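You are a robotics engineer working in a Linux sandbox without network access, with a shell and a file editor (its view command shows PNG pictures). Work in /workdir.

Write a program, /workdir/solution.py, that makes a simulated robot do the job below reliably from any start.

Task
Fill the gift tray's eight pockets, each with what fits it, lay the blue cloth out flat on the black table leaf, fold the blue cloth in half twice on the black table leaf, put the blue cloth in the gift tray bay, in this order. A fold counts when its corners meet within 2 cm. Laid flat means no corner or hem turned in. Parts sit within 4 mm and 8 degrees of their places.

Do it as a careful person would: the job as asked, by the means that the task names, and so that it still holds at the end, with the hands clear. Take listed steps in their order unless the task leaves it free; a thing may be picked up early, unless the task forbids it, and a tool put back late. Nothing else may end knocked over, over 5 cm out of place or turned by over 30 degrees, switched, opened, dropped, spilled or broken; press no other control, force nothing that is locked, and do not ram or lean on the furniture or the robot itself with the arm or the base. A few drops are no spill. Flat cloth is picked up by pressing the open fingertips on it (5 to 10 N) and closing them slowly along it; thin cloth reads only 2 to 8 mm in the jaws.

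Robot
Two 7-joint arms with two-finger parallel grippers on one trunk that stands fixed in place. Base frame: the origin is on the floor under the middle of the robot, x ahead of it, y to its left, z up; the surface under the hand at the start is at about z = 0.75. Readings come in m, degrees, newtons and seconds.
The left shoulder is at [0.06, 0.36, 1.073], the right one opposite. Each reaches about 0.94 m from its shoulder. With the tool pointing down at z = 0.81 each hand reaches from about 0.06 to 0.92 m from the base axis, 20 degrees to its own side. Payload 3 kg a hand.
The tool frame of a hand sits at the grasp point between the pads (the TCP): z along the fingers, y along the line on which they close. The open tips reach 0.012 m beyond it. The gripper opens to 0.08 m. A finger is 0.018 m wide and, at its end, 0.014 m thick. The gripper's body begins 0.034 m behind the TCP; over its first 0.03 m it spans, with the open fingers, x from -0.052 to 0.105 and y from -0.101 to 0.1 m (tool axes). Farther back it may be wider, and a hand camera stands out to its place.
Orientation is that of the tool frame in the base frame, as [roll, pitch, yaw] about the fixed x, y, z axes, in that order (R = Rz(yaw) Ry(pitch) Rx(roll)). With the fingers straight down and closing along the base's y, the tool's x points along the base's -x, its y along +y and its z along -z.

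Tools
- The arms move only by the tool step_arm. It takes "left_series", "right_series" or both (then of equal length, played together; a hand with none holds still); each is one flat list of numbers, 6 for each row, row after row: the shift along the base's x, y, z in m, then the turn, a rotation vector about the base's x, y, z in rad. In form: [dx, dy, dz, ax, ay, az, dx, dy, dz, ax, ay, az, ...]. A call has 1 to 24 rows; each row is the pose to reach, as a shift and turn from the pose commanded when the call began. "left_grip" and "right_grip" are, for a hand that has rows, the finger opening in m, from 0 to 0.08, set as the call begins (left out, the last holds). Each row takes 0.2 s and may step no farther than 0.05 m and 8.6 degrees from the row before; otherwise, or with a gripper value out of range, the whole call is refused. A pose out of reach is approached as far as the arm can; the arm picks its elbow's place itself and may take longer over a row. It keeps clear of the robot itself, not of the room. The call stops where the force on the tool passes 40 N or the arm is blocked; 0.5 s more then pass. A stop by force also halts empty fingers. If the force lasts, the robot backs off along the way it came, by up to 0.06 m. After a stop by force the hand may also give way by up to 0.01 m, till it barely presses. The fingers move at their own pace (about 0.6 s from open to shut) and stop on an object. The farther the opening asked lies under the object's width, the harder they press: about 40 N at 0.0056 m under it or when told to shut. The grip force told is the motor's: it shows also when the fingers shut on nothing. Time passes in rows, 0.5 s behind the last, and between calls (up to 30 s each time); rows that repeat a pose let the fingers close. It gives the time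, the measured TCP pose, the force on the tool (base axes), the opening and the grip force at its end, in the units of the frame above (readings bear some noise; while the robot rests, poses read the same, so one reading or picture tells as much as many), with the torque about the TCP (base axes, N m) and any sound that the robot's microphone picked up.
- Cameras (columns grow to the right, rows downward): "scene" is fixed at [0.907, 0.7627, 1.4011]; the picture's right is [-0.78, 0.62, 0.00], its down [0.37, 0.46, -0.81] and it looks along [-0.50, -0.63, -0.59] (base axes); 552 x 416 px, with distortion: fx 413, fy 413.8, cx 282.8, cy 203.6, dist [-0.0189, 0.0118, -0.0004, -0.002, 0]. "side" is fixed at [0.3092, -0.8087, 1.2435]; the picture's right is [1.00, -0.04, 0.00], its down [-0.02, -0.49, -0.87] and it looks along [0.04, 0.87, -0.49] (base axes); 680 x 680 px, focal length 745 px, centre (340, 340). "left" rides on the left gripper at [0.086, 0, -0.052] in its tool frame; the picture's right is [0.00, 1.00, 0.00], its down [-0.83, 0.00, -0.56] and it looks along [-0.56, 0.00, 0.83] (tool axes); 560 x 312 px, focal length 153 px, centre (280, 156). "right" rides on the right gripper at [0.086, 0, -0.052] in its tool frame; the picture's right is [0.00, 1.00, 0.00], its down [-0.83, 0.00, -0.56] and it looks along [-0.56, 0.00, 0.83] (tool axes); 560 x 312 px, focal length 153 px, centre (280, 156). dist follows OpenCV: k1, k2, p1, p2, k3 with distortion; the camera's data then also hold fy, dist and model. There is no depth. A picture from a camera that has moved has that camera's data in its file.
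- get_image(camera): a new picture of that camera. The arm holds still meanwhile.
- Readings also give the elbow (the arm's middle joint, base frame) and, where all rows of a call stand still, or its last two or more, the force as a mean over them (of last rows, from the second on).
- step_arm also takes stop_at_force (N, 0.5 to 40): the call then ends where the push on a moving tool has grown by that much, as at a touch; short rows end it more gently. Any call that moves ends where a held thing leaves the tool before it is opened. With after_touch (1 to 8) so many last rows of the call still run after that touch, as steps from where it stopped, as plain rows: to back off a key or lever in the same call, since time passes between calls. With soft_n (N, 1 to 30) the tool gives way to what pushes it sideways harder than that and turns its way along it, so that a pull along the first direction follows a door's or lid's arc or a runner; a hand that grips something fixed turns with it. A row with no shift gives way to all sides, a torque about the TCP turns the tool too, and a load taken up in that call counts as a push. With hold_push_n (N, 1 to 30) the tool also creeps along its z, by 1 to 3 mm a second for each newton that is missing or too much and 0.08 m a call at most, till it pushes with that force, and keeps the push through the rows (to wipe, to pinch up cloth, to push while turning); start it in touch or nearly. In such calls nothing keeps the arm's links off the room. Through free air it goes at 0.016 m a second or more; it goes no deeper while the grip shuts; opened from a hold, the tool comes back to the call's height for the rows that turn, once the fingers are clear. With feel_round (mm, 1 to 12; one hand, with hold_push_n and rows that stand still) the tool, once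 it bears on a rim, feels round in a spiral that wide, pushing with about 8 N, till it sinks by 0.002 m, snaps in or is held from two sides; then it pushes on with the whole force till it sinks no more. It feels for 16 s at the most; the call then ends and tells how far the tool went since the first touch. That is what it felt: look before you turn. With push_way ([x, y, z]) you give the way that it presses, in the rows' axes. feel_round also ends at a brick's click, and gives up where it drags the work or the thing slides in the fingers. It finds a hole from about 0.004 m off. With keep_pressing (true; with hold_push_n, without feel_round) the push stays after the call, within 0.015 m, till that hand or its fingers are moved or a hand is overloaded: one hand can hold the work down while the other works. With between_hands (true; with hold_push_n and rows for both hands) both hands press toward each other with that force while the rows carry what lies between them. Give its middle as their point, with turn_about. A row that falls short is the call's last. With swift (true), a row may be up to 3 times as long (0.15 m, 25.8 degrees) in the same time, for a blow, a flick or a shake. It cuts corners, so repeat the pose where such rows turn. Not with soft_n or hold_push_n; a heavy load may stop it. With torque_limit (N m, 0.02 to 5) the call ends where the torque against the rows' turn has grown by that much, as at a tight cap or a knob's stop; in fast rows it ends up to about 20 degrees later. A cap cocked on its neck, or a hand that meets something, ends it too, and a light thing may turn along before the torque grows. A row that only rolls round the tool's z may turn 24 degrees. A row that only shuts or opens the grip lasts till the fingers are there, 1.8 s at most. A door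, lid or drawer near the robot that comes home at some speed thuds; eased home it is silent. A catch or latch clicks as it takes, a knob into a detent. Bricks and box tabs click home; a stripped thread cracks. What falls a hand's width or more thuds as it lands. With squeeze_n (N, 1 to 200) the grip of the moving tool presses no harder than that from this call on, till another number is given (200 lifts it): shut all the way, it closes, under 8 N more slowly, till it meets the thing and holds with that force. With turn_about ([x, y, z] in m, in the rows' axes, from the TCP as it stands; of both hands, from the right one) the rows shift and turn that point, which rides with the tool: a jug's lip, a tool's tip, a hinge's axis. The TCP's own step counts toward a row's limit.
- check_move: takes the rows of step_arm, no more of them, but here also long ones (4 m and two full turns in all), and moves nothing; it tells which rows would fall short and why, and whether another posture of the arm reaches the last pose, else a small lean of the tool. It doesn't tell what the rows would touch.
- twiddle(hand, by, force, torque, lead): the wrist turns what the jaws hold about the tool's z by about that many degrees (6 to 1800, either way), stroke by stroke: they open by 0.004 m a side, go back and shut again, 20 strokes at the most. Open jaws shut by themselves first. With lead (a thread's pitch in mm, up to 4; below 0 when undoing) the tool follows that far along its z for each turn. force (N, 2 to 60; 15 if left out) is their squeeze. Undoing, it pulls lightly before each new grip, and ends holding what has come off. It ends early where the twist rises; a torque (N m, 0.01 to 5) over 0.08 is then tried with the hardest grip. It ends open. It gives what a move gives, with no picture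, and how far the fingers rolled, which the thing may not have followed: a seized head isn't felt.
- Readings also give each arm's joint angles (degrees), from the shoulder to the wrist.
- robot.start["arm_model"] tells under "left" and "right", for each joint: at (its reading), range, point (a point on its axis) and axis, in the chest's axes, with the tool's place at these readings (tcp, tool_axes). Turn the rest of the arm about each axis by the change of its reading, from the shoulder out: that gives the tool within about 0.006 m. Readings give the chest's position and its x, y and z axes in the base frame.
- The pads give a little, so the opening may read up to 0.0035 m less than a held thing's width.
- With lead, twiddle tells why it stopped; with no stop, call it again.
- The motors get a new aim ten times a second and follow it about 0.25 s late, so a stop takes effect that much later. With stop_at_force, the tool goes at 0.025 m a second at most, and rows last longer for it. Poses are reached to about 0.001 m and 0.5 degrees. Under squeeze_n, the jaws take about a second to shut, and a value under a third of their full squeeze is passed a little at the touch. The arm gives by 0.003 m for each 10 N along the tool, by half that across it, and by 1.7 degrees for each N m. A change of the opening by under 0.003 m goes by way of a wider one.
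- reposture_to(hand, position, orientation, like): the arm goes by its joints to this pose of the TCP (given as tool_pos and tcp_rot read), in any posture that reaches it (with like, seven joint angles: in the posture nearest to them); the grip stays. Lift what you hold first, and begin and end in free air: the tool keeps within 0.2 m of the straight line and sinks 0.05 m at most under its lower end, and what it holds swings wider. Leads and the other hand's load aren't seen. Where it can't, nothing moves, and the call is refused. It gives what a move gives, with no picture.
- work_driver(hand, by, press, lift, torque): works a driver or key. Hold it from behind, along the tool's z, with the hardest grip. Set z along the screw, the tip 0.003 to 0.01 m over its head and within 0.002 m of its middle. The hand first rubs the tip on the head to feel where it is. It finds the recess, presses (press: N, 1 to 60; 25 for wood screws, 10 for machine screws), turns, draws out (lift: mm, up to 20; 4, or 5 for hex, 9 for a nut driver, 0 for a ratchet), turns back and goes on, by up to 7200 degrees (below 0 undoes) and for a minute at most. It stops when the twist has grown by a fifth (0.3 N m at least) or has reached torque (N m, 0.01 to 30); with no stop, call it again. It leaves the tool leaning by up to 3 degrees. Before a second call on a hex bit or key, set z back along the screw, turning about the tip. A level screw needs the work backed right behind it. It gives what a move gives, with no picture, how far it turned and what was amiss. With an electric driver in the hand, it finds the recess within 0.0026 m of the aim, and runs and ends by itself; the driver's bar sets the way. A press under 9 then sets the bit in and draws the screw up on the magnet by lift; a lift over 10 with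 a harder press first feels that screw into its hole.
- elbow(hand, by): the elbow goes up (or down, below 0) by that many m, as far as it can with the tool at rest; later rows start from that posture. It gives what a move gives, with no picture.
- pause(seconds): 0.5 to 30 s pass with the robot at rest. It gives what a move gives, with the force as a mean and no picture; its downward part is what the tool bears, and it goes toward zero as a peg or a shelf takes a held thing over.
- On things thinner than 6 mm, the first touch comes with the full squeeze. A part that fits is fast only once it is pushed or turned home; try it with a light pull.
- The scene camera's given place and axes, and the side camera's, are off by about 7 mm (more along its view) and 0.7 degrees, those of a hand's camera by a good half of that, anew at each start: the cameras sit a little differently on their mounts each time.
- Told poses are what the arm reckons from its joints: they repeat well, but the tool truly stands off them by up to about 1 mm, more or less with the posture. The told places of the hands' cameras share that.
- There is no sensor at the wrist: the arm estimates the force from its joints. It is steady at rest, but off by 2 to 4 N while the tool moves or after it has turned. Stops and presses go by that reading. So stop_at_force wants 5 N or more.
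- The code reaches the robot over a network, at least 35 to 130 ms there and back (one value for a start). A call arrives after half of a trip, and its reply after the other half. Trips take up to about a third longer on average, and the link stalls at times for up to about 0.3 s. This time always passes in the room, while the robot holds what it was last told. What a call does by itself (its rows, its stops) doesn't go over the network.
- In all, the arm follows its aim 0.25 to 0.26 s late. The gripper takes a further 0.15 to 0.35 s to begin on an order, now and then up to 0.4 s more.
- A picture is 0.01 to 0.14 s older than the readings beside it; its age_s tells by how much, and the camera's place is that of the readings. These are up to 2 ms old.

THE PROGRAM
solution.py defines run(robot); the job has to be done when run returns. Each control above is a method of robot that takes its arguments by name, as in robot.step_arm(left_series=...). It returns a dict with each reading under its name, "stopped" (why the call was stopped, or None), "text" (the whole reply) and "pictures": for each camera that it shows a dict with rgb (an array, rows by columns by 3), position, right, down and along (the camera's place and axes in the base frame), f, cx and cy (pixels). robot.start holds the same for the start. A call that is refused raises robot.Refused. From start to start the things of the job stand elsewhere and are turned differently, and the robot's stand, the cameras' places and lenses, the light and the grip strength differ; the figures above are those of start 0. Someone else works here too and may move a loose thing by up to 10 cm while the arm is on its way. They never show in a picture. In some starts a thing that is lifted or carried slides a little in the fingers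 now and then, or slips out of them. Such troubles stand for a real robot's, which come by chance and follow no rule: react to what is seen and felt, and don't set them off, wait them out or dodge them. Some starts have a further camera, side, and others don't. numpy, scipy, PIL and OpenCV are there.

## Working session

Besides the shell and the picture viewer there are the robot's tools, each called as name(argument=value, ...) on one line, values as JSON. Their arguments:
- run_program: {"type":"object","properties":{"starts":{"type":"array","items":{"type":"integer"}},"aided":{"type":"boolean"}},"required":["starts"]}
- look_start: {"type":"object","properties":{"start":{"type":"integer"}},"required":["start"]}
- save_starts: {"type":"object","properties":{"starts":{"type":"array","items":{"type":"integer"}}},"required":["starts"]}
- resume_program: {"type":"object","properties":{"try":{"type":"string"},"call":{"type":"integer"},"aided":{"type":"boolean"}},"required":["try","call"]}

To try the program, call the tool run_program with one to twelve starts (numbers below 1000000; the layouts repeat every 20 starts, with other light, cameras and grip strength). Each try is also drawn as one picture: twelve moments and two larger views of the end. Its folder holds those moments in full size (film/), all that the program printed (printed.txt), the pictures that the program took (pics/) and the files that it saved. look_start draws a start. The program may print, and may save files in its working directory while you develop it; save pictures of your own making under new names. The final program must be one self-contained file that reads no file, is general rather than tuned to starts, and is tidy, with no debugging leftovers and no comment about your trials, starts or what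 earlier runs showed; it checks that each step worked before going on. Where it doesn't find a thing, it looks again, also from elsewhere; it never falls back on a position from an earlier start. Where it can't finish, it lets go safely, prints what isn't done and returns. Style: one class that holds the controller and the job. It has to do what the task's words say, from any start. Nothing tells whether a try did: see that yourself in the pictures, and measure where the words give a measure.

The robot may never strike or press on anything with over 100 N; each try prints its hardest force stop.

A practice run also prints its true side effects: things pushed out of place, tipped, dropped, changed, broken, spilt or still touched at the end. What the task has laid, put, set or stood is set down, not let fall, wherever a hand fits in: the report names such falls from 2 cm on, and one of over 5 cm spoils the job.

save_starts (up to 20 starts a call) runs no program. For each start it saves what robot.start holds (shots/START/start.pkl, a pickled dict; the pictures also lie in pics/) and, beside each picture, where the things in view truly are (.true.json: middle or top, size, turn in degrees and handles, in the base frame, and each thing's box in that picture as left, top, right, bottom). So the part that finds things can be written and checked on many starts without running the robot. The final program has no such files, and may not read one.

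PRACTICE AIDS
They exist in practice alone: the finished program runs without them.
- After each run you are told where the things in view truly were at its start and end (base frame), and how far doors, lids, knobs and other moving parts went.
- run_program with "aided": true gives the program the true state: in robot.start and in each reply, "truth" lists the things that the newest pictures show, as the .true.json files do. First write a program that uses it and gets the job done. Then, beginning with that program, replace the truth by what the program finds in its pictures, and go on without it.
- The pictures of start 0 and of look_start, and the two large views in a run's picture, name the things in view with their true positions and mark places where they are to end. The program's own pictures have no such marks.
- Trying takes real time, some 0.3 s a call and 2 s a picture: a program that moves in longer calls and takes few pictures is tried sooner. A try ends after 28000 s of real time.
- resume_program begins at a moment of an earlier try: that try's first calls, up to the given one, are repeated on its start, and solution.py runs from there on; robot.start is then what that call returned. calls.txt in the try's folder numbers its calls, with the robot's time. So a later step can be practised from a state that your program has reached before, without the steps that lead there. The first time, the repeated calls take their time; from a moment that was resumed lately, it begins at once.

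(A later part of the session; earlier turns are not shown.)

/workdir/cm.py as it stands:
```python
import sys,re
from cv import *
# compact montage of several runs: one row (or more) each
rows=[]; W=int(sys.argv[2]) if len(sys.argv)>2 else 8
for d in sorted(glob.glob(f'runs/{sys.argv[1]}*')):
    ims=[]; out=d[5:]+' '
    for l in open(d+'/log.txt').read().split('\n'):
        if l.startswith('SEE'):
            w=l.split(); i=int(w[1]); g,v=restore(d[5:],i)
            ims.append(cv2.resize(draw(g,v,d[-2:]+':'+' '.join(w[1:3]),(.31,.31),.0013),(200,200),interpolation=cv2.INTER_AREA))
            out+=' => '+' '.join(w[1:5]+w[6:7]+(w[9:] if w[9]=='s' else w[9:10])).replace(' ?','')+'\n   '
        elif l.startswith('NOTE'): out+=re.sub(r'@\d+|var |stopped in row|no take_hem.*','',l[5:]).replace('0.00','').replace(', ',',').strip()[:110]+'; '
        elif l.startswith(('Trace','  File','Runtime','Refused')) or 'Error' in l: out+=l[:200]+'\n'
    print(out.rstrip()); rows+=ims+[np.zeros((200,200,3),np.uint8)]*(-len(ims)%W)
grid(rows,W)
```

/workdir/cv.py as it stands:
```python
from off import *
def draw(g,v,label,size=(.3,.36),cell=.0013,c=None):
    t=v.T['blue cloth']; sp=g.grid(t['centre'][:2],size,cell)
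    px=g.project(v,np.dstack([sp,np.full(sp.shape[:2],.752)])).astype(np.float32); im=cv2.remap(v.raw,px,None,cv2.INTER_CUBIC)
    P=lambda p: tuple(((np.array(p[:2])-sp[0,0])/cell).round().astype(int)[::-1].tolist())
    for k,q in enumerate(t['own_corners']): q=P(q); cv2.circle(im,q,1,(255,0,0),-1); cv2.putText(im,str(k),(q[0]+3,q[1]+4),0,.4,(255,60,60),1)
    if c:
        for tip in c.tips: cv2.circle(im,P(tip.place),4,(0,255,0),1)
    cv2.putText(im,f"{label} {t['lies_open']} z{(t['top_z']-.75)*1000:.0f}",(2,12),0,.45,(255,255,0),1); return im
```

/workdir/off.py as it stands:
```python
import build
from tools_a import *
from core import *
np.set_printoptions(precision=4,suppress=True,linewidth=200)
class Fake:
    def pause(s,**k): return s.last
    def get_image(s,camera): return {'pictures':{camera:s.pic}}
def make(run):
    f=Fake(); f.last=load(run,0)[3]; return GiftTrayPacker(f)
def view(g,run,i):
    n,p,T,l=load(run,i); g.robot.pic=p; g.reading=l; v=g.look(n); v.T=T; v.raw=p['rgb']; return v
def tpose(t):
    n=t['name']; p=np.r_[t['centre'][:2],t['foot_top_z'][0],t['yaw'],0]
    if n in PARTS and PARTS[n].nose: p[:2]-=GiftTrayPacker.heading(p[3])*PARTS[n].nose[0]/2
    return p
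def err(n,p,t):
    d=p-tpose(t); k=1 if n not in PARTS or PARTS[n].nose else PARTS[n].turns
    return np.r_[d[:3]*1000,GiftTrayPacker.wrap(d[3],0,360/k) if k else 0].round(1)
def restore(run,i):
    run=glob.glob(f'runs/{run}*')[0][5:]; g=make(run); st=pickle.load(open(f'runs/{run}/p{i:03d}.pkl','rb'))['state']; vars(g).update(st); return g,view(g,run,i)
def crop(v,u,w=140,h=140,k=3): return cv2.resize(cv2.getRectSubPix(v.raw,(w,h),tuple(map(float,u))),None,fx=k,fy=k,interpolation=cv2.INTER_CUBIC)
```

```bash
cd /workdir; cat src/a_head.py src/b_geom.py src/c_move.py; cat devlog.py; cat exp2.py | head -120
```

```text
"""Packs the gift tray: eight parts into their pockets, then the cloth, folded twice, into the bay.

A hand's pose is (x, y, z, yaw, lean) in m and degrees. At yaw 0 and lean 0 the fingers point
down, close along y, and the hand's camera is on the robot's side; lean turns the hand about the
line on which the fingers close. A thing's pose is (x, y, z of its foot, yaw, pitch).
"""
from contextlib import suppress
from itertools import permutations, product
from types import SimpleNamespace as Record

import cv2
import numpy as np
from scipy import ndimage
from scipy.optimize import least_squares
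from scipy.spatial.transform import Rotation

HANDS = ("left", "right")
SIDE = {"left": 1, "right": -1}
OTHER = {"left": "right", "right": "left"}
TABLE = 0.75
TIP = 0.012                   # the fingertips reach this far beyond the TCP
TRAVEL = TABLE + 0.1          # TCP height at which a held part clears all that lies on the leaf
HOVER = np.array([0, 0, 0.04, 0, 0])
GRIP_DEPTH = 0.008            # how far the fingertips reach down a part's sides
LEANS = (0, 8, -8, 16, -16, 24)
LEAF = np.array([0.32, 1.28])
CLOTH = 0.25                  # the side of the square cloth
CORNER_INSET = 0.039          # from a corner of the cloth to its pinch
TOUCH = TABLE + TIP + 0.002   # TCP height at which the fingertips touch flat cloth
SKIM = 0.02                   # room under the fingertips for cloth that is drawn along
ONE_PLY, TWO_PLIES = 0.0007, 0.0022    # the least that a pleat of cloth reads in the jaws
CLEAR = np.array([0.02, 0.04])         # from the work spot to where the cloth has room to turn
ROUNDS = 30                   # drapes and ironings before the cloth is given up
STAND = 0.17                  # x of the front of the robot's stand

# The tray in its own frame: the bay lies toward +y, the foam insert toward -y.
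TRAY = np.array([0.186, 0.284])
TRAY_FLOOR, FOAM_TOP, TRAY_RIM = 0.0036, 0.013, 0.016
FOAM_X, FOAM_Y = 0.09, (-0.139, -0.021)
BAY, BAY_Y = np.array([0.176, 0.158]), 0.0585

# The parts in packing order, which keeps the fingers clear of those already packed.
# body: the coloured block or pot that is gripped; edge: its rounding; nose: what stands out from its +x end;
# turns: in how many ways it fits its pocket (0: round); jaws: the hand's yaws in the tray's frame
# that leave room for the fingers; colour: ranges of hue, saturation, and brightness over the leaf's.
PARTS = {
    "mini driver": Record(body=(0.050, 0.016, 0.016), edge=0.0025, nose=(0.034, 0.003), turns=2,
                          pocket=(-0.042, -0.037), jaws=(0,), colour=((-10, 11), (0.38, 1), (1.2, 2.2))),
    "lens brush": Record(body=(0.046, 0.020, 0.018), edge=0.003, nose=(0.022, 0.015), turns=2,
                         pocket=(0.051, -0.037), jaws=(0,), colour=((40, 66), (0.35, 1), (1.8, 2.8))),
    "hook box": Record(body=(0.040, 0.028, 0.018), edge=0.0002, nose=None, turns=2,
                       pocket=(-0.064, -0.116), jaws=(0, 90), colour=((-60, -5), (0.08, 0.45), (1.6, 3))),
    "wax cube": Record(body=(0.024, 0.024, 0.022), edge=0.0015, nose=None, turns=4,
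                       pocket=(-0.018, -0.116), jaws=(0,), colour=((88, 138), (0.25, 1), (1.1, 2))),
    "screw vial": Record(body=(0.022, 0.022, 0.026), edge=0.001, nose=None, turns=0,
                         pocket=(0.068, -0.121), jaws=(0, 90), colour=((0, 360), (0, 0.2), (1.7, 2.4))),
    "pad pot": Record(body=(0.031, 0.031, 0.020), edge=0.001, nose=None, turns=0,
                      pocket=(0.024, -0.115), jaws=(0,), colour=((20, 39), (0.35, 1), (2.3, 3.3))),
    "gel pot": Record(body=(0.040, 0.040, 0.022), edge=0.001, nose=None, turns=0,
                      pocket=(0.062, -0.079), jaws=(90,), colour=((243, 298), (0.15, 1), (1.3, 2.2))),
    "cleaner bottle": Record(body=(0.066, 0.026, 0.026), edge=0.003, nose=(0.030, 0.02), turns=2,
                             pocket=(-0.036, -0.075), jaws=(0,), colour=((148, 184), (0.22, 1), (1.3, 2.2))),
}
CLOTH_COLOUR = ((190, 226), (0.16, 0.8), (1.2, 2))
TRAY_COLOUR = ((195, 230), (0.2, 1), (0.6, 1))
FOAM_COLOUR = ((0, 360), (0, 0.28), (1.9, 2.8))


class GiftTrayPacker:
    """Drives both arms, reads the hands' cameras and does the job."""

    def __init__(self, robot):
        self.robot = robot
        self.reading = robot.pause(seconds=0.5)
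        self.ordered = {hand: self.measured(hand) for hand in HANDS}
        self.pose = {hand: np.r_[self.ordered[hand][0], 0, 0] for hand in HANDS}
        self.mount = {hand: np.zeros(6) for hand in HANDS}
        self.leaf = None
        self.tray = None
        self.spot = None
        self.cloth_at = None
        self.chance = np.random.default_rng(0)
        self.seen = {}
        self.failed = {name: [] for name in PARTS}
        self.moved = []
        self.packed = set()

    # ------------------------------------------------------------------ geometry

    @staticmethod
    def wrap(angle, about=0.0, period=360.0):
        return (angle - about + period / 2) % period - period / 2 + about

    @staticmethod
    def heading(yaw):
        return np.array([np.cos(np.radians(yaw)), np.sin(np.radians(yaw))])

    @staticmethod
    def bearing(vector):
        return np.degrees(np.arctan2(vector[1], vector[0]))

    @staticmethod
    def axes(pose):
        """The rotation matrix of a thing's pose."""
        (cy, cp), (sy, sp) = np.cos(np.radians(pose[3:5])), np.sin(np.radians(pose[3:5]))
        return np.array([[cy * cp, -sy, cy * sp], [sy * cp, cy, sy * sp], [-sp, 0, cp]])

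    def tool_turn(self, pose):
        return Rotation.from_matrix(self.axes(pose) * [-1, 1, -1])

    def to_base(self, pose, points):
        return np.asarray(points) @ self.axes(pose).T + pose[:3]

    def to_own(self, pose, points):
        return (np.asarray(points) - pose[:3]) @ self.axes(pose)

    @staticmethod
    def at_height(pose, z):
        return np.r_[pose[:2], z, pose[3:]]

    @staticmethod
    def box(xs, ys, zs):
        return np.array(list(product(xs, ys, zs)))

    @staticmethod
    def shoulder(hand):
        return np.array([0.06, 0.36 * SIDE[hand], 1.073])

    def hand_pose(self, hand, point, yaw, lean=0.0):
        """The pose with its yaw brought into the range of the wrist."""
        outward = self.bearing(np.asarray(point[:2]) - self.shoulder(hand)[:2])
        return np.r_[point, self.wrap(yaw, outward - 45 * SIDE[hand]), lean]

    def strain(self, hand, pose):
        """0 where the arm is at ease, growing toward 1 at the end of its reach or wrist turn, or beside the other arm."""
        way = pose[:3] - self.shoulder(hand)
        own = way @ self.axes(pose)
        wrist = np.hypot(np.hypot(*own[:2]) - 0.088, own[2] + 0.207)
        twist = abs(pose[3] - self.bearing(way) + 45 * SIDE[hand])
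        room = np.linalg.norm((self.to_base(pose, (0, 0, 0.207)) - self.shoulder(OTHER[hand]))[:2])
        return max(0, (0.235 - wrist) / 0.045, (wrist - 0.66) / 0.035, (twist + abs(pose[4]) - 140) / 22, (0.27 - room) / 0.04)

    # ------------------------------------------------------------------ motion

    def measured(self, hand):
        return (np.array(self.reading[hand + "_tool_pos"]),
                Rotation.from_euler("xyz", self.reading[hand + "_tcp_rot"], degrees=True))

    def gap(self, hand):
        return self.reading[hand + "_finger_gap"]

    def empty(self, hand):
        return self.gap(hand) < 0.008

    def move(self, ways, step=0.045, grip=None, rest=0, **options):
        """Takes each hand through its list of poses, all together. Tells whether they arrived."""
        for _ in range(12):
            rows = {hand: [self.pose[hand]] for hand in ways}
            for goals in zip(*ways.values()):
                spans = [goal - rows[hand][-1] for hand, goal in zip(ways, goals)]
                count = max(max(np.linalg.norm(s[:3]) / step, np.linalg.norm(s[3:]) / 7, 1) for s in spans)
                for hand, goal in zip(ways, goals):
                    rows[hand] += list(np.linspace(rows[hand][-1], goal, int(np.ceil(count - 1e-6)) + 1)[1:])
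            rows, rest = {hand: poses[1:] + poses[-1:] * rest for hand, poses in rows.items()}, 0
            if not self.send({hand: poses[:24] for hand, poses in rows.items()}, grip, options):
                return False
            ways = {hand: poses[24:] for hand, poses in rows.items()}
            if not any(ways.values()):
                misses = np.array([self.pose[hand] - poses[-1] for hand, poses in rows.items()])
                return bool((np.abs(misses) < (0.006, 0.006, 0.1 if "hold_push_n" in options else 0.006, 4, 4)).all())
        return False

    def send(self, rows, grip, options):
        """One call of step_arm; keeps track of the pose that the robot counts the next rows from."""
        call, ends = dict(options), {}
        for hand, poses in rows.items():
            place, turn = self.ordered[hand]
            shifts = [np.r_[p[:3] - place, (self.tool_turn(p) * turn.inv()).as_rotvec()] for p in poses]
            call[hand + "_series"] = np.ravel(shifts).tolist()
            ends[hand] = np.array(poses[-1])
            if grip is not None:
                call[hand + "_grip"] = float(grip)
        self.reading = self.robot.step_arm(**call)
        stopped = bool(self.reading["stopped"])
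        for hand, end in ends.items():
            place, turn = self.measured(hand)
            if (self.tool_turn(end) * turn.inv()).magnitude() > 0.025:
                yaw, lean, _ = Rotation.from_matrix(turn.as_matrix() * [-1, 1, -1]).as_euler("ZYX", degrees=True)
                end[3:] = self.wrap(yaw, end[3]), lean
            if stopped or "hold_push_n" in options or np.linalg.norm(place - end[:3]) > 0.003:
                end[:3] = place
            self.pose[hand], self.ordered[hand] = end, (end[:3].copy(), self.tool_turn(end))
        return not stopped

    def go(self, hand, *poses, **options):
        return self.move({hand: poses or [self.pose[hand]]}, **options)

    def travel(self, goals, **options):
        """Up, across around the shoulder, and down to each hand's goal."""
        ways = {}
        for hand, goal in goals.items():
            start, end = (self.at_height(p, max(p[2], TRAVEL)) for p in (self.pose[hand], goal))
            middle = (start + end) / 2
            if np.linalg.norm(end[:2] - start[:2]) > 0.15:
                middle[:2] = self.in_reach(hand, middle[:2])
            ways[hand] = [start, middle, end, goal]
        return self.move(ways, **options)

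    def lower(self, hand, goal, **options):
        """Goes down to the goal; an arm that is cramped near its shoulder swings its elbow aside for it."""
        if self.go(hand, goal, **options):
            return True
        if self.reading["stopped"]:
            return False
        self.reading = self.robot.elbow(hand=hand, by=-0.08)
        return self.go(hand, goal, **options)

    def settle(self, hand, goal):
        """Goes to the pose and takes out what error the joints tell."""
        if not self.lower(hand, goal, step=0.015, rest=1):
            return False
        for _ in range(3):
            place, turn = self.measured(hand)
            error = np.r_[goal[:2] - place[:2], 0, (self.tool_turn(goal) * turn.inv()).as_rotvec(degrees=True)[2], 0]
            if np.linalg.norm(error[:2]) < 0.0004 and abs(error[3]) < 0.25:
                break
            self.go(hand, self.pose[hand] + 0.6 * np.clip(error, -1, 1), step=0.015)
        return True

    def in_reach(self, hand, spot):
        way = spot - self.shoulder(hand)[:2]
        return spot + way * (np.clip(np.linalg.norm(way), 0.32, 0.74) / np.linalg.norm(way) - 1)

    def lookout(self, hand, spot, height, yaw=0.0):
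        """A pose from which the camera sees the spot on the table from about that height."""
        point = self.in_reach(hand, np.asarray(spot[:2]) + 0.063 * self.heading(yaw))
        return self.hand_pose(hand, np.r_[point, TABLE + height - 0.078], yaw, 20)

    def straighten(self, hand):
        """Brings the elbow back over the arm if it has drifted aside."""
        joints, pose = self.reading[hand + "_joint angles"], self.pose[hand]
        if abs(joints[2]) > 25:
            outward = self.bearing(pose[:3] - self.shoulder(hand))
            like = [-SIDE[hand] * outward, 0, 0, joints[3], 0, joints[5], SIDE[hand] * (pose[3] - outward)]
            with suppress(self.robot.Refused):
                self.reading = self.robot.reposture_to(hand=hand, position=pose[:3].tolist(), like=[float(a) for a in like],
                                                       orientation=self.tool_turn(pose).as_euler("xyz", degrees=True).tolist())

    def park(self, hand):
        """Puts the hand aside, with its elbow up."""
        goal = np.array([0.38, 0.58 * SIDE[hand], TABLE + 0.28, 0, 0])
        if np.abs(self.pose[hand] - goal).max() > 0.01 and self.travel({hand: goal}):
            self.straighten(hand)

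    def make_room(self, hand):
        self.park(OTHER[hand])

import pickle, time, numpy as np, functools, traceback
import core
from core import *
np.set_printoptions(precision=4,suppress=True,linewidth=200)
LOG=None
def log(*a):
    global LOG
    LOG=LOG or open('log.txt','w'); print(*a,file=LOG,flush=True)
def short(x):
    if isinstance(x,Record): return f'v{x.n}' if hasattr(x,'rgb') else 'cloth' if hasattr(x,'outline') else '{'+', '.join(f'{k}={short(v)}' for k,v in vars(x).items())+'}'
    if isinstance(x,np.ndarray): return str(np.round(x,4).tolist()) if x.size<13 else f'arr{x.shape}'
    if isinstance(x,(list,tuple)): return '('+', '.join(map(short,x[:8]))+')'
    if isinstance(x,dict): return '{'+', '.join(f'{k}:{short(v)}' for k,v in x.items())+'}'
    if isinstance(x,(float,np.floating)): return f'{x:.4g}'
    return str(x)
class Spy:
    def __init__(s,r): s.r=r; s.n=0; s.calls=0; s.last={}; s.T={t['name']:t for t in r.start.get('truth',[])}; s.g=None; s.Refused=r.Refused; s.start=r.start
    def __getattr__(s,k):
        f=getattr(s.r,k)
        def call(**a):
            r=f(**a); s.calls+=1
            if k=='get_image':
                s.T.update({t['name']:t for t in r.get('truth',[])})
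                pickle.dump({**r,'last':s.last,'state':s.g and {k:v for k,v in vars(s.g).items() if k in('mount','leaf','tray','packed','pose','spot')}},open(f'p{s.n:03d}.pkl','wb')); s.n+=1
            elif 'left_tool_pos' in r:
                s.last={k:v for k,v in r.items() if k not in('truth','text','pictures')}
                hs=[h for h in HANDS if h+'_series' in a or a.get('hand')==h]
                log('      .',s.calls,r['clock'],*[f"{h[0]} {r[h+'_tool_pos']} F{r[h+'_force']} g{r[h+'_finger_gap']}" for h in hs],{k:v for k,v in a.items() if 'series' not in k} or '',('STOP '+str(r['stopped'])) if r['stopped'] else '',' '.join(l for l in r['text'].split('\n') if 'short' in l or 'reach' in l)[:300],{k:v for k,v in r.items() if not k.startswith(('left','right','chest')) and k not in('text','truth','pictures','clock','stopped')} or '')
            return r
        return call
QUIET='wrap heading bearing axes tool_turn to_base to_own at_height box shoulder hand_pose strain measured gap move send go travel settle in_reach lookout park make_room look camera project shade likeness bare grid chart outside contrast body nose solids along part_outline tray_outline find_edges fit near_bottle seat holding_pose grip_strain clutter grips seats carried run unit'.split()
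def make(robot,quiet=()):
    spy=Spy(robot); g=GiftTrayPacker(spy); spy.g=g; g.depth=0
    look=g.look
    def lk(h): v=look(h); v.n=spy.n-1; return v
    g.look=lk
    def wrapf(k,f):
        def w(*a,**kw):
            g.depth+=1
            try: r=f(*a,**kw)
            finally: g.depth-=1
            if not(k=='spot_part' and r[1]<0.3): log(' '*g.depth+k,short(a),'->',short(r),f'@{spy.calls}')
            return r
        return w
    for k in dir(GiftTrayPacker):
        if k[0]!='_' and k.islower() and k not in QUIET and k not in quiet: setattr(g,k,wrapf(k,getattr(g,k)))
    return g
def resume(robot,run,**k):
    import glob
    g=make(robot,quiet=CQ); f=sorted(glob.glob(f'/workdir/runs/{run}*/p[0-9]*.pkl'))[-1]; d=pickle.load(open(f,'rb')); st=d['state']
    for key in('mount','leaf','tray'): setattr(g,key,st[key])
    g.packed=set(PARTS); g.cloth_at=g.leaf.copy()
    for h in HANDS:
        p,R=g.measured(h); y,l,_=Rotation.from_matrix(R.as_matrix()*[-1,1,-1]).as_euler('ZYX',degrees=True); g.pose[h]=g.hand_pose(h,p,y,l)
    return watch(g)
CQ='stay level tips trace cloth_mask has_cloth abreast fills corner_pose lift slope is_spread'.split()
def watch(g):
    see=g.see_cloth
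    def sc(label=''):
        c=see(); t=g.robot.T.get('blue cloth')
        if t:
            q=np.array(t['own_corners']); c.Q=q[:,:2]; I=lambda a:str((np.array(a)*1e3).round().astype(int).tolist()).replace(' ','')
            kind='FLAT' if GiftTrayPacker.is_flat(g,c) else 'STRIP' if GiftTrayPacker.is_strip(g,c) else 'SQUARE' if GiftTrayPacker.is_square(g,c) else '?'
            D=np.linalg.norm(q[:,None]-q,axis=2); sides=D[range(4),[1,2,3,0]]
            if D.max()<.05: o=q-q.mean(0); x=['s',I(o[:,0]),'t',I(o[:,1]),'z',I(q[:,2]-.75),'MAX',I(D.max())]
            elif np.sort(sides)[1]<.03 and c.size[1]>.22:
                y=g.wrap(c.yaw,45,180); o=g.to_own(np.r_[c.centre,.75,y,0],q); x=['s',I(o[:,0]),'t',I(o[:,1]),'z',I(o[:,2])]
            else: x=[I(sides),*[f"{np.linalg.norm(c.Q-p.place,axis=1).argmin() if np.linalg.norm(c.Q-p.place,axis=1).min()<.012 else '-'}:{p.doubt:.1f}" for p in c.tips if p.doubt<5]]
            log('see' if getattr(g,'quiet_see',0) else 'SEE',g.robot.n-1,label+kind,f'@{g.robot.calls}',t['lies_open'],round(c.area/.0625,2),I(c.size),round(c.area/c.size.prod(),2),f"z{(t['top_z']-.75)*1e3:.0f}",*x)
        return c
    g.see_cloth=sc
    ch=g.choose_hem
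    def choose(c,last):
        l,r=ch(c,last); N=lambda p:np.linalg.norm(c.Q-p.place,axis=1).argmin() if np.linalg.norm(c.Q-p.place,axis=1).min()<.012 else '-'
        if hasattr(c,'Q'): log('NOTE hem',N(l),N(r))
        return l,r
    g.choose_hem=choose
    th=g.take_hem
    def take(*a):
        g.quiet_see=True; h=th(*a); g.quiet_see=False
        if h: log('NOTE held',round(h.span,3),[g.gap(x) for x in HANDS],f'@{g.robot.calls}')
        return h
    g.take_hem=take
    ir=g.iron
    def iron(c):
        log('NOTE iron'); return ir(c)
    g.iron=iron
    for k in 'fold_once fold_again take_folded'.split():
        def w(*a,f=getattr(g,k),k=k,**kw): log('NOTE',k); return f(*a,**kw)
        setattr(g,k,w)
    for k in 'pinch take_hem carry find_tip'.split():
        def w(*a,f=getattr(g,k),k=k,**kw):
            r=f(*a,**kw)
            if not r and not(k=='carry' and (a[0].span==.24 or 'stop_at_force' in kw or kw.get('step')==.008)): log('NOTE no',k,f'@{g.robot.calls}',[g.gap(h) for h in HANDS],(g.reading['stopped'] or g.reading['text'].replace('\n',' '))[:120] if k=='carry' else '')
            return r
        setattr(g,k,w)
    return g

def probe(g,label,cams=('right',)):
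    for cam in cams: g.look(cam)
    t=g.robot.T['blue cloth']; q=np.array(t['own_corners']); hs=[h for h in HANDS if g.gap(h)<.015] or ['right']
    m=np.mean([g.measured(h)[0] for h in hs],0); o=g.to_own(np.r_[m[:2],TABLE,g.pose['right'][3]-90,0],q)*1e3
    log('NOTE',label,g.robot.n-1,f'@{g.robot.calls}',[round(g.gap(h)*1e4) for h in hs],*[str(a).replace(' ','') for a in o.T.round().astype(int).tolist()],round((m[2]-TOUCH)*1e3))
def instrument(g):
    tc,lg=g.take_crease,g.let_go
    def take(h,op,th):
        r=tc(h,op,th)
        if r and h.hang<.2: probe(g,'pinched',h.hands)
        return r
    def let(hs): probe(g,'landed'); return lg(hs)
    pc=g.press_crease
    def pcr(h): probe(g,'landed'); return pc(h)
    g.press_crease=pcr
    g.take_crease,g.let_go=take,let
    tf,sb=g.take_folded,g.see_bay
    def tfo(c):
        h=tf(c)
        if h: probe(g,'regrip')
        return h
    def sba():
        r=sb(); t=g.robot.T['blue cloth']; q=np.array(t['own_corners']); D=np.linalg.norm(q[:,None]-q,axis=2).max()
        log('NOTE bay',g.robot.n-1,f'@{g.robot.calls}',((g.to_own(g.tray,t['centre'])-[0,BAY_Y,0])*1e3).round(),'MAX',round(D*1e3),'top',round(t['top_z']*1e3-750),np.percentile(r[1][60:100,60:100],50).round(2)); return r
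    g.take_folded,g.see_bay=tfo,sba
    return g
from devlog import *
from exp import snap
U=lambda v: v/np.linalg.norm(v)
def rub(g,hand,a,b,f,op=.002,yaw=None):
    g.make_room(hand); yaw=g.wrap(g.bearing(b-a)+90,-30*SIDE[hand],180) if yaw is None else yaw
    ok=g.press({hand:np.r_[a,TOUCH,yaw,0]},op,f); ok2=g.go(hand,np.r_[b,g.pose[hand][2:]],step=.004,hold_push_n=f); g.level([hand],TRAVEL,step=.02)
    log('NOTE rub',f,ok,ok2)
def stroke(g,a,b,f,gap=.135,op=.002,pin=12,lean=0):
    e=U(b-a); hand='left' if e[1]>0 else 'right'; o=OTHER[hand]
    hold=Record(hands=HANDS,span=gap,lean=lean,station=np.r_[a-e*gap/2,TOUCH,g.wrap(g.bearing(e),90,180)]); above=g.at_height(hold.station,TRAVEL)
    g.travel(g.abreast(Record(**{**vars(hold),'span':.24}),above),grip=op); g.move({h:[p] for h,p in g.abreast(hold,above).items()},step=.015)
    ok=g.press(g.abreast(hold,hold.station),op,f); g.stay([o],rest=2,hold_push_n=pin,keep_pressing=True)
    ok2=g.go(hand,np.r_[b,g.pose[hand][2:]],step=.004,hold_push_n=f); g.level(HANDS,TRAVEL,step=.02)
    g.move({h:[p] for h,p in g.abreast(Record(**{**vars(hold),'span':.24}),above).items()})
    log('NOTE stroke',f,ok,ok2)
def box_corner(g,c,q):
    K=g.to_base(np.r_[c.centre,0,c.yaw,0],g.box(*np.outer(c.size/2,(-1,1)),(0,)))[:,:2]; k=K[np.linalg.norm(K-q,axis=1).argmin()]; return k,U(c.centre-k)
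def crease_hold(g,c,back):
    ahead = g.wrap(c.yaw, 0, 90); own = (c.outline - c.centre) @ np.c_[g.heading(ahead), g.heading(ahead + 90)]
    crease = c.centre + (own[np.abs(own[:, 1]) < 0.02, 0].max() - back) * g.heading(ahead)
    return Record(hands=["right"], span=0, lean=0, hang=0.095, low=0.012, station=np.r_[crease, TOUCH, ahead + 90])
def profile(g,c):
    g.travel({'right':np.r_[c.middle+[0,-.055],TABLE+.035,90,0]},grip=.08); g.look('right')
def sweep(g,c,a=.03,op=.045,t=-.03,f=7,n=5):
    h=crease_hold(g,c,a-op/2); ah=h.station[3]-90; h.station[:2]+=t*g.heading(ah+90); R=['right']
    if not g.press(g.abreast(h,h.station),op,f): return None
    for k in range(1,n+1):
        h.station[:2]-=op/2/n*g.heading(ah)
        g.go('right',np.r_[h.station[:2],g.pose['right'][2:]],hold_push_n=f,grip=op*(1-k/n),squeeze_n=30)
    g.stay(R,rest=1,hold_push_n=4,grip=0,squeeze_n=30)
    return h
def far_tips(g,c):
    q=c.Q[np.argsort(c.Q[:,0])[2:]]; q=q[np.argsort(-q[:,1])]
    return [min(c.tips,key=lambda t:np.linalg.norm(t.place-p)) for p in q]
def drape2(g,c,tips,back=.012,pressback=0,draw=.02,op=.042,low=SKIM,pics=True):
    hold=g.take_hem(c,tips); assert hold and g.lift(hold) and g.carry(hold, np.r_[g.spot, hold.station[2] + 0.04, 90])
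    hold.span=CLOTH; g.carry(hold, hold.station, step=0.004, stop_at_force=6); hold.span = g.pose["left"][1] - g.pose["right"][1] - 0.008
    end,g.cloth_at=g.spot+[.085,0],g.spot; hold.low=low
    g.draw_on(hold,end)
    if pics: g.look('right')
    g.carry(hold,np.r_[end-[back,0],TOUCH+.002,90],step=.006)
    if pressback:
        g.stay(HANDS,rest=2,hold_push_n=5); g.move({h:[g.pose[h]-[pressback,0,0,0,0]] for h in HANDS},step=.006,hold_push_n=5)
    if pics: g.look('right')
    g.smooth_out(HANDS,op,draw); log('NOTE drape',back,pressback,draw,op,low)
    return g.see_cloth()
```

```bash
cd /workdir; cat src/f_parts.py; cat tmp/last.sh; cat shc.py zm.py lg.py | head -90; ls runs | tail -5
```

```text
    # ------------------------------------------------------------------ the parts

    def seat(self, name, turn=0.0):
        """The pose of the part's body in its pocket, turned by that much against the tray."""
        part = PARTS[name]
        spot = part.pocket - self.heading(turn) * (part.nose or (0,))[0] / 2
        return np.r_[self.to_base(self.tray, np.r_[spot, TRAY_FLOOR]), self.tray[3] + turn, 0]

    def holding_pose(self, hand, name, pose, grip):
        """Where the hand is when it holds the part, lying at that pose, by its top."""
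        z = pose[2] + PARTS[name].body[2] - GRIP_DEPTH + self.heading(abs(grip.lean)) @ (TIP, 0.005)
        return self.hand_pose(hand, np.r_[pose[:2], z], pose[3] + grip.turn, grip.lean)

    def grip_strain(self, hand, name, pose, grip):
        held = self.holding_pose(hand, name, pose, grip)
        return max(self.strain(hand, held), self.strain(hand, held + HOVER))

    def clutter(self, name, pose, view):
        """The spots round a part where the fingers would meet the cloth or another part."""
        spots = self.grid(pose[:2], (0.14, 0.14), 0.002)
        colours = [CLOTH_COLOUR] + [part.colour for other, part in PARTS.items() if other != name]
        chart = self.chart(view, np.max([self.likeness(view, colour) for colour in colours], 0), spots, TABLE + 0.015)
        return spots[(chart > 0.6) & (self.outside(spots, pose, PARTS[name].body, pose[3]) > 0.002)]

    def grips(self, hand, name, pose, clutter):
        """The ways in which that hand can pick the part up, each with a cost."""
        part = PARTS[name]
        for turn, lean in product(range(0, 360, 180 if part.nose else 90 if part.turns else 15), LEANS):
            grip = Record(hand=hand, turn=turn, lean=lean, width=part.body[1 - turn // 90 % 2])
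            strain = self.grip_strain(hand, name, pose, grip)
            if strain < 1:
                yaw = pose[3] + turn
                crowd = np.clip(0.004 - self.outside(clutter, pose, (0.018, grip.width + 0.042), yaw), 0, 0.008).sum()
                palm = self.to_base(np.r_[pose[:3], yaw, 0], self.box((-0.06, 0.03), (-0.1, 0.1), (0,)))
                beyond = max(0, palm[:, 0].max() - self.leaf[0] - LEAF[0] / 2 - 0.03)
                grip.cost = 4 * strain + abs(lean) / 10 + 20 * crowd + 60 * beyond + abs(self.wrap(yaw, 20) - 20) / 400
                grip.cost += sum(0.2 + 0.6 * (abs(self.wrap(tried[3] - yaw)) < 40) + 0.3 * (tried[4] == lean)
                                 for by, tried in self.failed[name] if by == hand)
                yield grip

    def seats(self, name, grip):
        """The turns against the tray with which the right hand can set the part in, each after its cost."""
        part = PARTS[name]
        for jaws, half in product(part.jaws, (0, 180)):
            turn = (jaws + half - grip.turn) % 360
            strain = self.grip_strain("right", name, self.seat(name, turn), grip)
            if strain < 1 and grip.lean >= -8 and (not part.turns or turn % (360 // part.turns) == 0):
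                yield 4 * strain + 0.3 * (jaws != part.jaws[0]) + 2 * bool(part.nose and turn), turn

    def plan_grip(self, name, pose, clutter):
        """The best grip: one that takes the part to its pocket, or one that first moves it to a better spot."""
        least = min((cost + abs(lean) / 10 for turn, lean in product(range(0, 360, 90), LEANS)
                     for cost, _ in self.seats(name, Record(turn=turn, lean=lean))), default=0)
        plans = []
        for hand in HANDS:
            for grip in self.grips(hand, name, pose, clutter):
                ways = [(least + 1.2, None)] + (list(self.seats(name, grip)) if hand == "right" else [])
                plans += [Record(**{**vars(grip), "cost": grip.cost + cost, "seat": turn}) for cost, turn in ways]
        direct = [plan for plan in plans if plan.seat is not None and self.moved.count(name) > 1]
        return min(direct or plans, key=lambda plan: plan.cost, default=None)

    def inspect(self, name, hand, yaw):
        """Looks down on where the part was seen. Returns its pose and the view, or None."""
        self.make_room(hand)
        for _ in range(3):
            self.travel({hand: self.lookout(hand, self.seen[name], 0.18, yaw)}, grip=0.08, rest=1)
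            view = self.look(hand)
            pose, score = self.spot_part(name, view, self.seen[name][:2], (0.3, 0.3))
            if score < 0.5:
                break
            moved = np.linalg.norm(pose[:2] - self.seen[name][:2])
            self.seen[name] = pose
            if moved < 0.03:
                pose = self.point_nose(name, self.fit_part(name, [view], pose)[0], view)
                return pose, view
        del self.seen[name]
        return None

    def pick(self, name):
        """Picks the part up. Returns the grip, or None if the hand is still empty."""
        grip, view = self.plan_grip(name, self.seen[name], np.zeros((0, 2))), None
        for _ in range(2):
            if grip and (view is None or view.hand != grip.hand):
                found = self.inspect(name, grip.hand, np.clip(self.wrap(self.seen[name][3] + grip.turn), -45, 90))
                if not found:
                    return None
                pose, view = found
                if grip.hand == "left" and not self.mount["left"].any():
                    self.calibrate_left(name, pose)
                    pose = self.fit_part(name, [view], pose, reaches=(7, 4, 2))[0]
                grip = self.plan_grip(name, pose, self.clutter(name, pose, view))
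        if not grip:
            self.push_into_reach(self.seen.pop(name))
            return None
        if grip.seat is None:
            grip.spot = self.free_spot(grip.hand)
        above = self.holding_pose(grip.hand, name, pose, grip) + HOVER
        if view.hand == grip.hand and self.travel({grip.hand: above}, grip=grip.width + 0.014, rest=1):
            pose = self.measure(name, pose, [view, self.look(grip.hand)])
            if pose is not None and self.close_on(name, pose, grip):
                return grip
        self.failed[name].append((grip.hand, above))
        if len(self.failed[name]) % 2 == 0:
            del self.seen[name]
        return None

    def push_into_reach(self, pose):
        """Pushes a part ahead that lies too close under a shoulder to be gripped."""
        hand = "left" if pose[1] > 0 else "right"
        if np.linalg.norm(pose[:2] - self.shoulder(hand)[:2]) < 0.3:
            behind = np.r_[pose[:2] - [0.035, 0], TOUCH + 0.005, 0, 35]
            self.make_room(hand)
            self.travel({hand: behind + [0.1, 0, 0.06, 0, 0]}, grip=0.012)
            self.go(hand, behind + HOVER, behind, behind + [0.09, 0, 0, 0, 0], step=0.02, stop_at_force=12)

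    def measure(self, name, pose, views):
        """The part's exact pose from a view from above and a slanting one; None if they disagree."""
        on_leaf, share = self.fit_part(name, views, self.at_height(pose, TABLE + 0.001))
        if share < 0.7:
            seeds = [pose, np.r_[self.spot_part(name, views[1], pose[:2], (0.14, 0.14))[0][:3], pose[3:]]]
            raised, better = self.fit_part(name, views, pose, (0.01, 0.01, 0.03, 10, 15), seeds=seeds, reaches=(6, 4, 3, 2))
            if better > 0.6 and TABLE + 0.002 < raised[2] < TABLE + 0.035:
                return raised
        return self.at_height(on_leaf, TABLE) if share > 0.55 else None

    def close_on(self, name, pose, grip):
        """Goes down on the part, shuts the fingers, notes how it lies between them, and lifts."""
        hand, held = grip.hand, self.holding_pose(grip.hand, name, pose, grip)
        held[3] = self.wrap(held[3], self.pose[hand][3])
        if self.lower(hand, held + HOVER / 3) and self.lower(hand, held, step=0.005, stop_at_force=9):
            self.go(hand, grip=0, squeeze_n=200)
            grip.pose, grip.tool = pose, np.r_[self.measured(hand)[0], self.pose[hand][3:]]
            grip.sight = self.sight(name, grip, self.look(hand))
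            if grip.sight is not None and abs(grip.sight) < 0.007:
                return self.go(hand, held + HOVER / 2, step=0.007) or self.go(hand, held + HOVER)
            self.go(hand, grip=grip.width + 0.014)
        self.go(hand, self.at_height(self.pose[hand], TRAVEL))
        return False

    def carried(self, grip):
        """The pose of the held part if it has not slid."""
        now = np.r_[self.measured(grip.hand)[0], self.pose[grip.hand][3:]]
        return np.r_[self.to_base(now, self.to_own(grip.tool, grip.pose[:3]) * [1, 0, 1]), now[3] - grip.turn, 0]

    def sight(self, name, grip, view):
        """How far the held part seems shifted from where it should be; None if it is gone."""
        if abs(self.gap(grip.hand) + 0.0015 - grip.width) > 0.003:
            return None
        expected = self.carried(grip)
        beyond = self.to_base(self.pose[grip.hand], self.box((0.012, 0.06), (-0.03, 0.03), (-0.004, 0.02)))
        pose, share = self.fit_part(name, [view], expected, (0.005, 0.005, 0, 0, 0), hidden=[beyond], reaches=(7, 4, 2.5))
        return (pose - expected)[:2] @ self.heading(self.pose[grip.hand][3]) if share > 0.4 else None

    def holds(self, name, grip, view):
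        """Whether the part is still in the fingers the way it was gripped."""
        sight = self.sight(name, grip, view)
        return sight is not None and abs(sight - grip.sight) < 0.0011 * max(2, self.moved.count(name) + 1)

    def free_spot(self, hand):
        """A bare spot on the leaf that both hands reach."""
        self.make_room(hand)
        self.travel({hand: self.lookout(hand, (self.leaf[0], 0.12), 0.3)})
        view, spots = self.look(hand), self.grid((self.leaf[0], 0.1), (0.4, 0.8), 0.004)
        bare = (self.chart(view, self.bare(view), spots, TABLE) > 0.5) & (self.outside(spots, self.leaf, LEAF) < -0.01)
        room = 0.004 * ndimage.distance_transform_edt(bare & (self.outside(spots, self.tray, TRAY, self.tray[3]) > 0))
        far = np.max([np.linalg.norm(spots - self.shoulder(h)[:2], axis=2) for h in HANDS], 0)
        score = np.minimum(room, 0.075) - 0.05 * far - np.maximum(far - 0.73, 0)
        return spots.reshape(-1, 2)[score.argmax()]

    def set_down(self, name, grip):
        """Sets the held part back, or on its new spot, turned so that the right hand can pack it from there."""
        hand, pose = grip.hand, grip.pose
        if grip.seat is None:
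            poses = [np.r_[grip.spot, TABLE, self.tray[3] + turn, 0] for turn in (0, 180, 90, 270)]
            pose = min(poses, key=lambda at: round(self.grip_strain(hand, name, at, grip), 1))
        held = self.holding_pose(hand, name, pose, grip)
        self.travel({hand: held + HOVER / 2})
        self.go(hand, held - HOVER / 40, step=0.004, stop_at_force=6)
        self.go(hand, grip=grip.width + 0.014)
        self.go(hand, self.at_height(self.pose[hand], TRAVEL))
        self.seen[name] = pose
        self.moved.append(name)

    def insert(self, name, grip):
        """Carries the held part to its pocket and sets it in. Tells whether it did."""
        hand = grip.hand
        for _ in range(3):
            held = self.holding_pose(hand, name, self.seat(name, grip.seat), grip)
            if not self.travel({hand: held + HOVER}, rest=1):
                return False
            view = self.look(hand)
            if not self.holds(name, grip, view):
                return False
            pose, share = self.fit_tray([view], self.tray, self.solids(name, self.carried(grip)), reaches=(4, 2))
            if share > 0.65:
                self.tray = pose
                break
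            self.find_tray()
        else:
            return False
        goal = self.holding_pose(hand, name, self.seat(name, grip.seat), grip)
        goal[3] = self.wrap(goal[3], held[3])
        goal[:2] -= self.carried(grip)[:2] - self.measured(hand)[0][:2]
        if not self.sink(name, goal):
            return False
        self.go(hand, grip=grip.width + 0.0035)
        self.go(hand, self.pose[hand] + HOVER / 2, held + HOVER, rest=1)
        return True

    def sink(self, name, goal):
        """Lowers the held part into its pocket, feeling round for it if the part lands on the rim."""
        hand, over = "right", goal[2] + FOAM_TOP - TRAY_FLOOR + 0.003
        tips = self.heading(abs(goal[4])) @ (TIP, 0.009) + 0.0012
        lowest = max(goal[2], TABLE + tips + (FOAM_TOP if PARTS[name].nose else TRAY_RIM))
        for shift in ((0, 0), (2, 0), (-2, 0), (0, 1.5), (0, -1.5), (4, 0), (-4, 0), (2, 1.5), (-2, -1.5)):
            if not self.settle(hand, np.r_[self.to_base(goal, np.r_[shift, 0] / 1000)[:2], over, goal[3:]]) or self.empty(hand):
                return False
            for _ in range(2):
                self.lower(hand, self.at_height(self.pose[hand], lowest), step=0.002, stop_at_force=6)
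                if self.measured(hand)[0][2] < lowest + 0.0012:
                    return True
            if self.measured(hand)[0][2] < goal[2] + (0.0025 if PARTS[name].nose else 0.004):
                return True
            self.go(hand, self.at_height(self.pose[hand], over))
        return False

    def seated(self, name, view):
        """Whether the view from above shows the part in its pocket."""
        part = PARTS[name]
        for turn in (0, 180) if part.nose else (0,):
            seat = self.seat(name, turn)
            pose, share = self.fit_part(name, [view], seat, (0.005, 0.005, 0, 5, 0), FOAM_TOP - TRAY_FLOOR, reaches=(2,))
            patch, z = self.grid(seat[:2], (0.016, 0.016), 0.002), seat[2] + part.body[2]
            colour = self.likeness(view, part.colour)
            if name in ("hook box", "screw vial"):
                colour = self.likeness(view, ((90, 375), (0, 0.45), (1.2, 2)))
            if (share > 0.5 and self.chart(view, colour, patch, z).mean() > 0.3
                    and np.linalg.norm((pose - seat)[:2]) < 0.0035 and abs(pose[3] - seat[3]) < 6
                    and self.point_nose(name, seat, view)[3] == seat[3]):
                return True
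        return False

    def check_pockets(self, names):
        """Looks down on the foam and notes which of these parts sit in their pockets."""
        self.make_room("right")
        doubted = set(names)
        self.packed |= doubted
        for attempt in range(3):
            spot = np.multiply(PARTS[min(doubted)].pocket, attempt > 0) + [0, np.mean(FOAM_Y) * (attempt == 0)]
            self.travel({"right": self.lookout("right", self.to_base(self.tray, np.r_[spot, 0]), 0.165 + 0.01 * attempt)}, rest=1)
            view = self.look("right")
            pose = self.spot_tray(view, self.tray)
            if pose is None or self.fit_tray([view], pose, reaches=(2,))[1] < 0.55:
                self.find_tray()
                continue
            self.tray = pose
            doubted = {name for name in doubted if not self.seated(name, view)}
            if not doubted:
                break
        self.packed -= doubted

    def pack(self, name):
        """One try at bringing the part nearer to its pocket or into it."""
        grip = self.pick(name)
        if not grip:
            return
        del self.seen[name]
        if grip.seat is not None and (self.insert(name, grip) or self.empty(grip.hand)):
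            self.check_pockets([name])
        elif not self.empty(grip.hand):
            self.set_down(name, grip)

    def fill_pockets(self):
        """Packs each part that is not in its pocket, till one look at the tray shows them all there."""
        surveys = 0
        for _ in range(3):
            for name, _ in product(PARTS, range(8)):
                if name not in self.packed and name not in self.seen:
                    self.survey(surveys)
                    surveys += 1
                if name not in self.packed and name in self.seen:
                    self.pack(name)
            self.check_pockets(PARTS)
            self.seen = {}
            if len(self.packed) == len(PARTS):
                return
        raise RuntimeError("no pocket holds the " + " or the ".join(name for name in PARTS if name not in self.packed))

cd /workdir; n=$(ls runs | sort | tail -1); python3 cm.py $n ${1:-6} | sed 's/; /\n     /g; s/ gaps / /; s/s,t,z//' | cut -c1-170
import sys
from off import *
# centre crops of hand pictures: run ids cols
ims=[]; n=sorted(glob.glob('runs/*'))[-1][5:] if sys.argv[1]=='l' else sys.argv[1]
for i in eval(f'np.r_[{sys.argv[2].replace("-",":")}]'):
    g,v=restore(n,i); im=np.ascontiguousarray(v.raw[30:270,100:460]); cv2.putText(im,f'{i}',(3,235),0,0.5,(255,255,0),1); ims.append(im)
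grid(ims,int(sys.argv[3]))
import sys
from cv import *
ims=[]
for a in sys.argv[2:]:
    run,ids=a.split(':')
    if run=='l': run=sorted(glob.glob('runs/*'))[-1][5:]
    for i in eval(f'np.r_[{ids.replace("-",":")}]'):
        g,v=restore(run,i); ims.append(cv2.resize(draw(g,v,f'{run[-2:]}:{i}',(.31,.31),.0009),(340,340),interpolation=cv2.INTER_AREA))
grid(ims,int(sys.argv[1]))
import sys,glob,re
# compact log window: run first_call last_call [regex]
d=glob.glob(f'runs/{sys.argv[1]}*')[0]; a,b=int(sys.argv[2]),int(sys.argv[3]); n=0; out=[]
for l in open(d+'/log.txt'):
    m=re.match(r' +\. (\d+) ',l) or re.search(r'@(\d+)',l)
    if m: n=int(m.group(1))
    if a<=n<=b and 'generator' not in l and (len(sys.argv)<5 or re.search(sys.argv[4],l)):
        l=re.sub(r'pose=.*sight=[-0-9.e]*','',l); l=re.sub(r"stopped in row|the force on the tool changed.*|\{'stops so far.*|\(the readings.*|; the commanded.*|'","",l)
        out.append(re.sub(r'\b0\.','.',l.strip()).replace(', ',',')[:170])
print('\n'.join(out[:45]))
055_start79
056_start79
057_start79
058_start79
059_start79
```

```bash
cd /workdir; python3 cm.py 059* 6 | sed 's/; /\n /g' | cut -c1-170 | head -30; python3 shc.py 059 9-15 3
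```

```text
059_start79 bay 0  [338. -16.   1.] MAX 345 top 8 1.34
  => 1 FLAT @6 0.97 [247,247] [241,239,239,244]
   fold_once
 pinched 3  [24,20] [110,106,-103,-102] [-124,120,126,-119] [1,2,1,1] -1
 landed 4  [24,20] [-99,-101,-103,-105] [-127,119,125,-118] [1,1,1,1] 11
  => 5 STRIP @25 0.51 [127,255] s [-57,-57,-56,-59] t [-127,118,123,-120] z [1,1,1,1]
   fold_again
 pinched 7  [28,28] [104,-92,-94,92] [-53,-53,-54,-55] [1,1,1,1] 1
 landed 8  [28,32] [-108,-96,-98,-90] [-45,-54,-55,-55] [1,2,2,1] 7
  => 10 SQUARE @47 0.26 [128,134] s [-11,1,0,8] t [7,-1,-2,-3] z [1,1,2,1] MAX 21
   take_folded
 regrip 11  [96] [-104,-91,-92,-85] [-50,-58,-58,-59] [1,1,2,1] 1
 landed 12  [96] [-115,-176,-98,-109] [-19,43,-50,-41] [6,17,5,6] 16
 bay 13  [-34.   9.  17.] MAX 121 top 45 2.32
 bay 14  [-5. -0. 12.] MAX 140 top 34 2.36
 bay 15  [-3. -2. 12.] MAX 143 top 33 2.38
 Traceback (most recent call last):
  File "solution.py", line 6, in run
  File "/workdir/devlog.py", line 40, in w
  File "/workdir/core.py", line 1353, in pack_cloth
  File "/workdir/devlog.py", line 60, in sc
  File "/workdir/devlog.py", line 40, in w
  File "/workdir/core.py", line 1007, in see_cloth
    raise RuntimeError("the blue cloth was not found")
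RuntimeError: the blue cloth was not found
```

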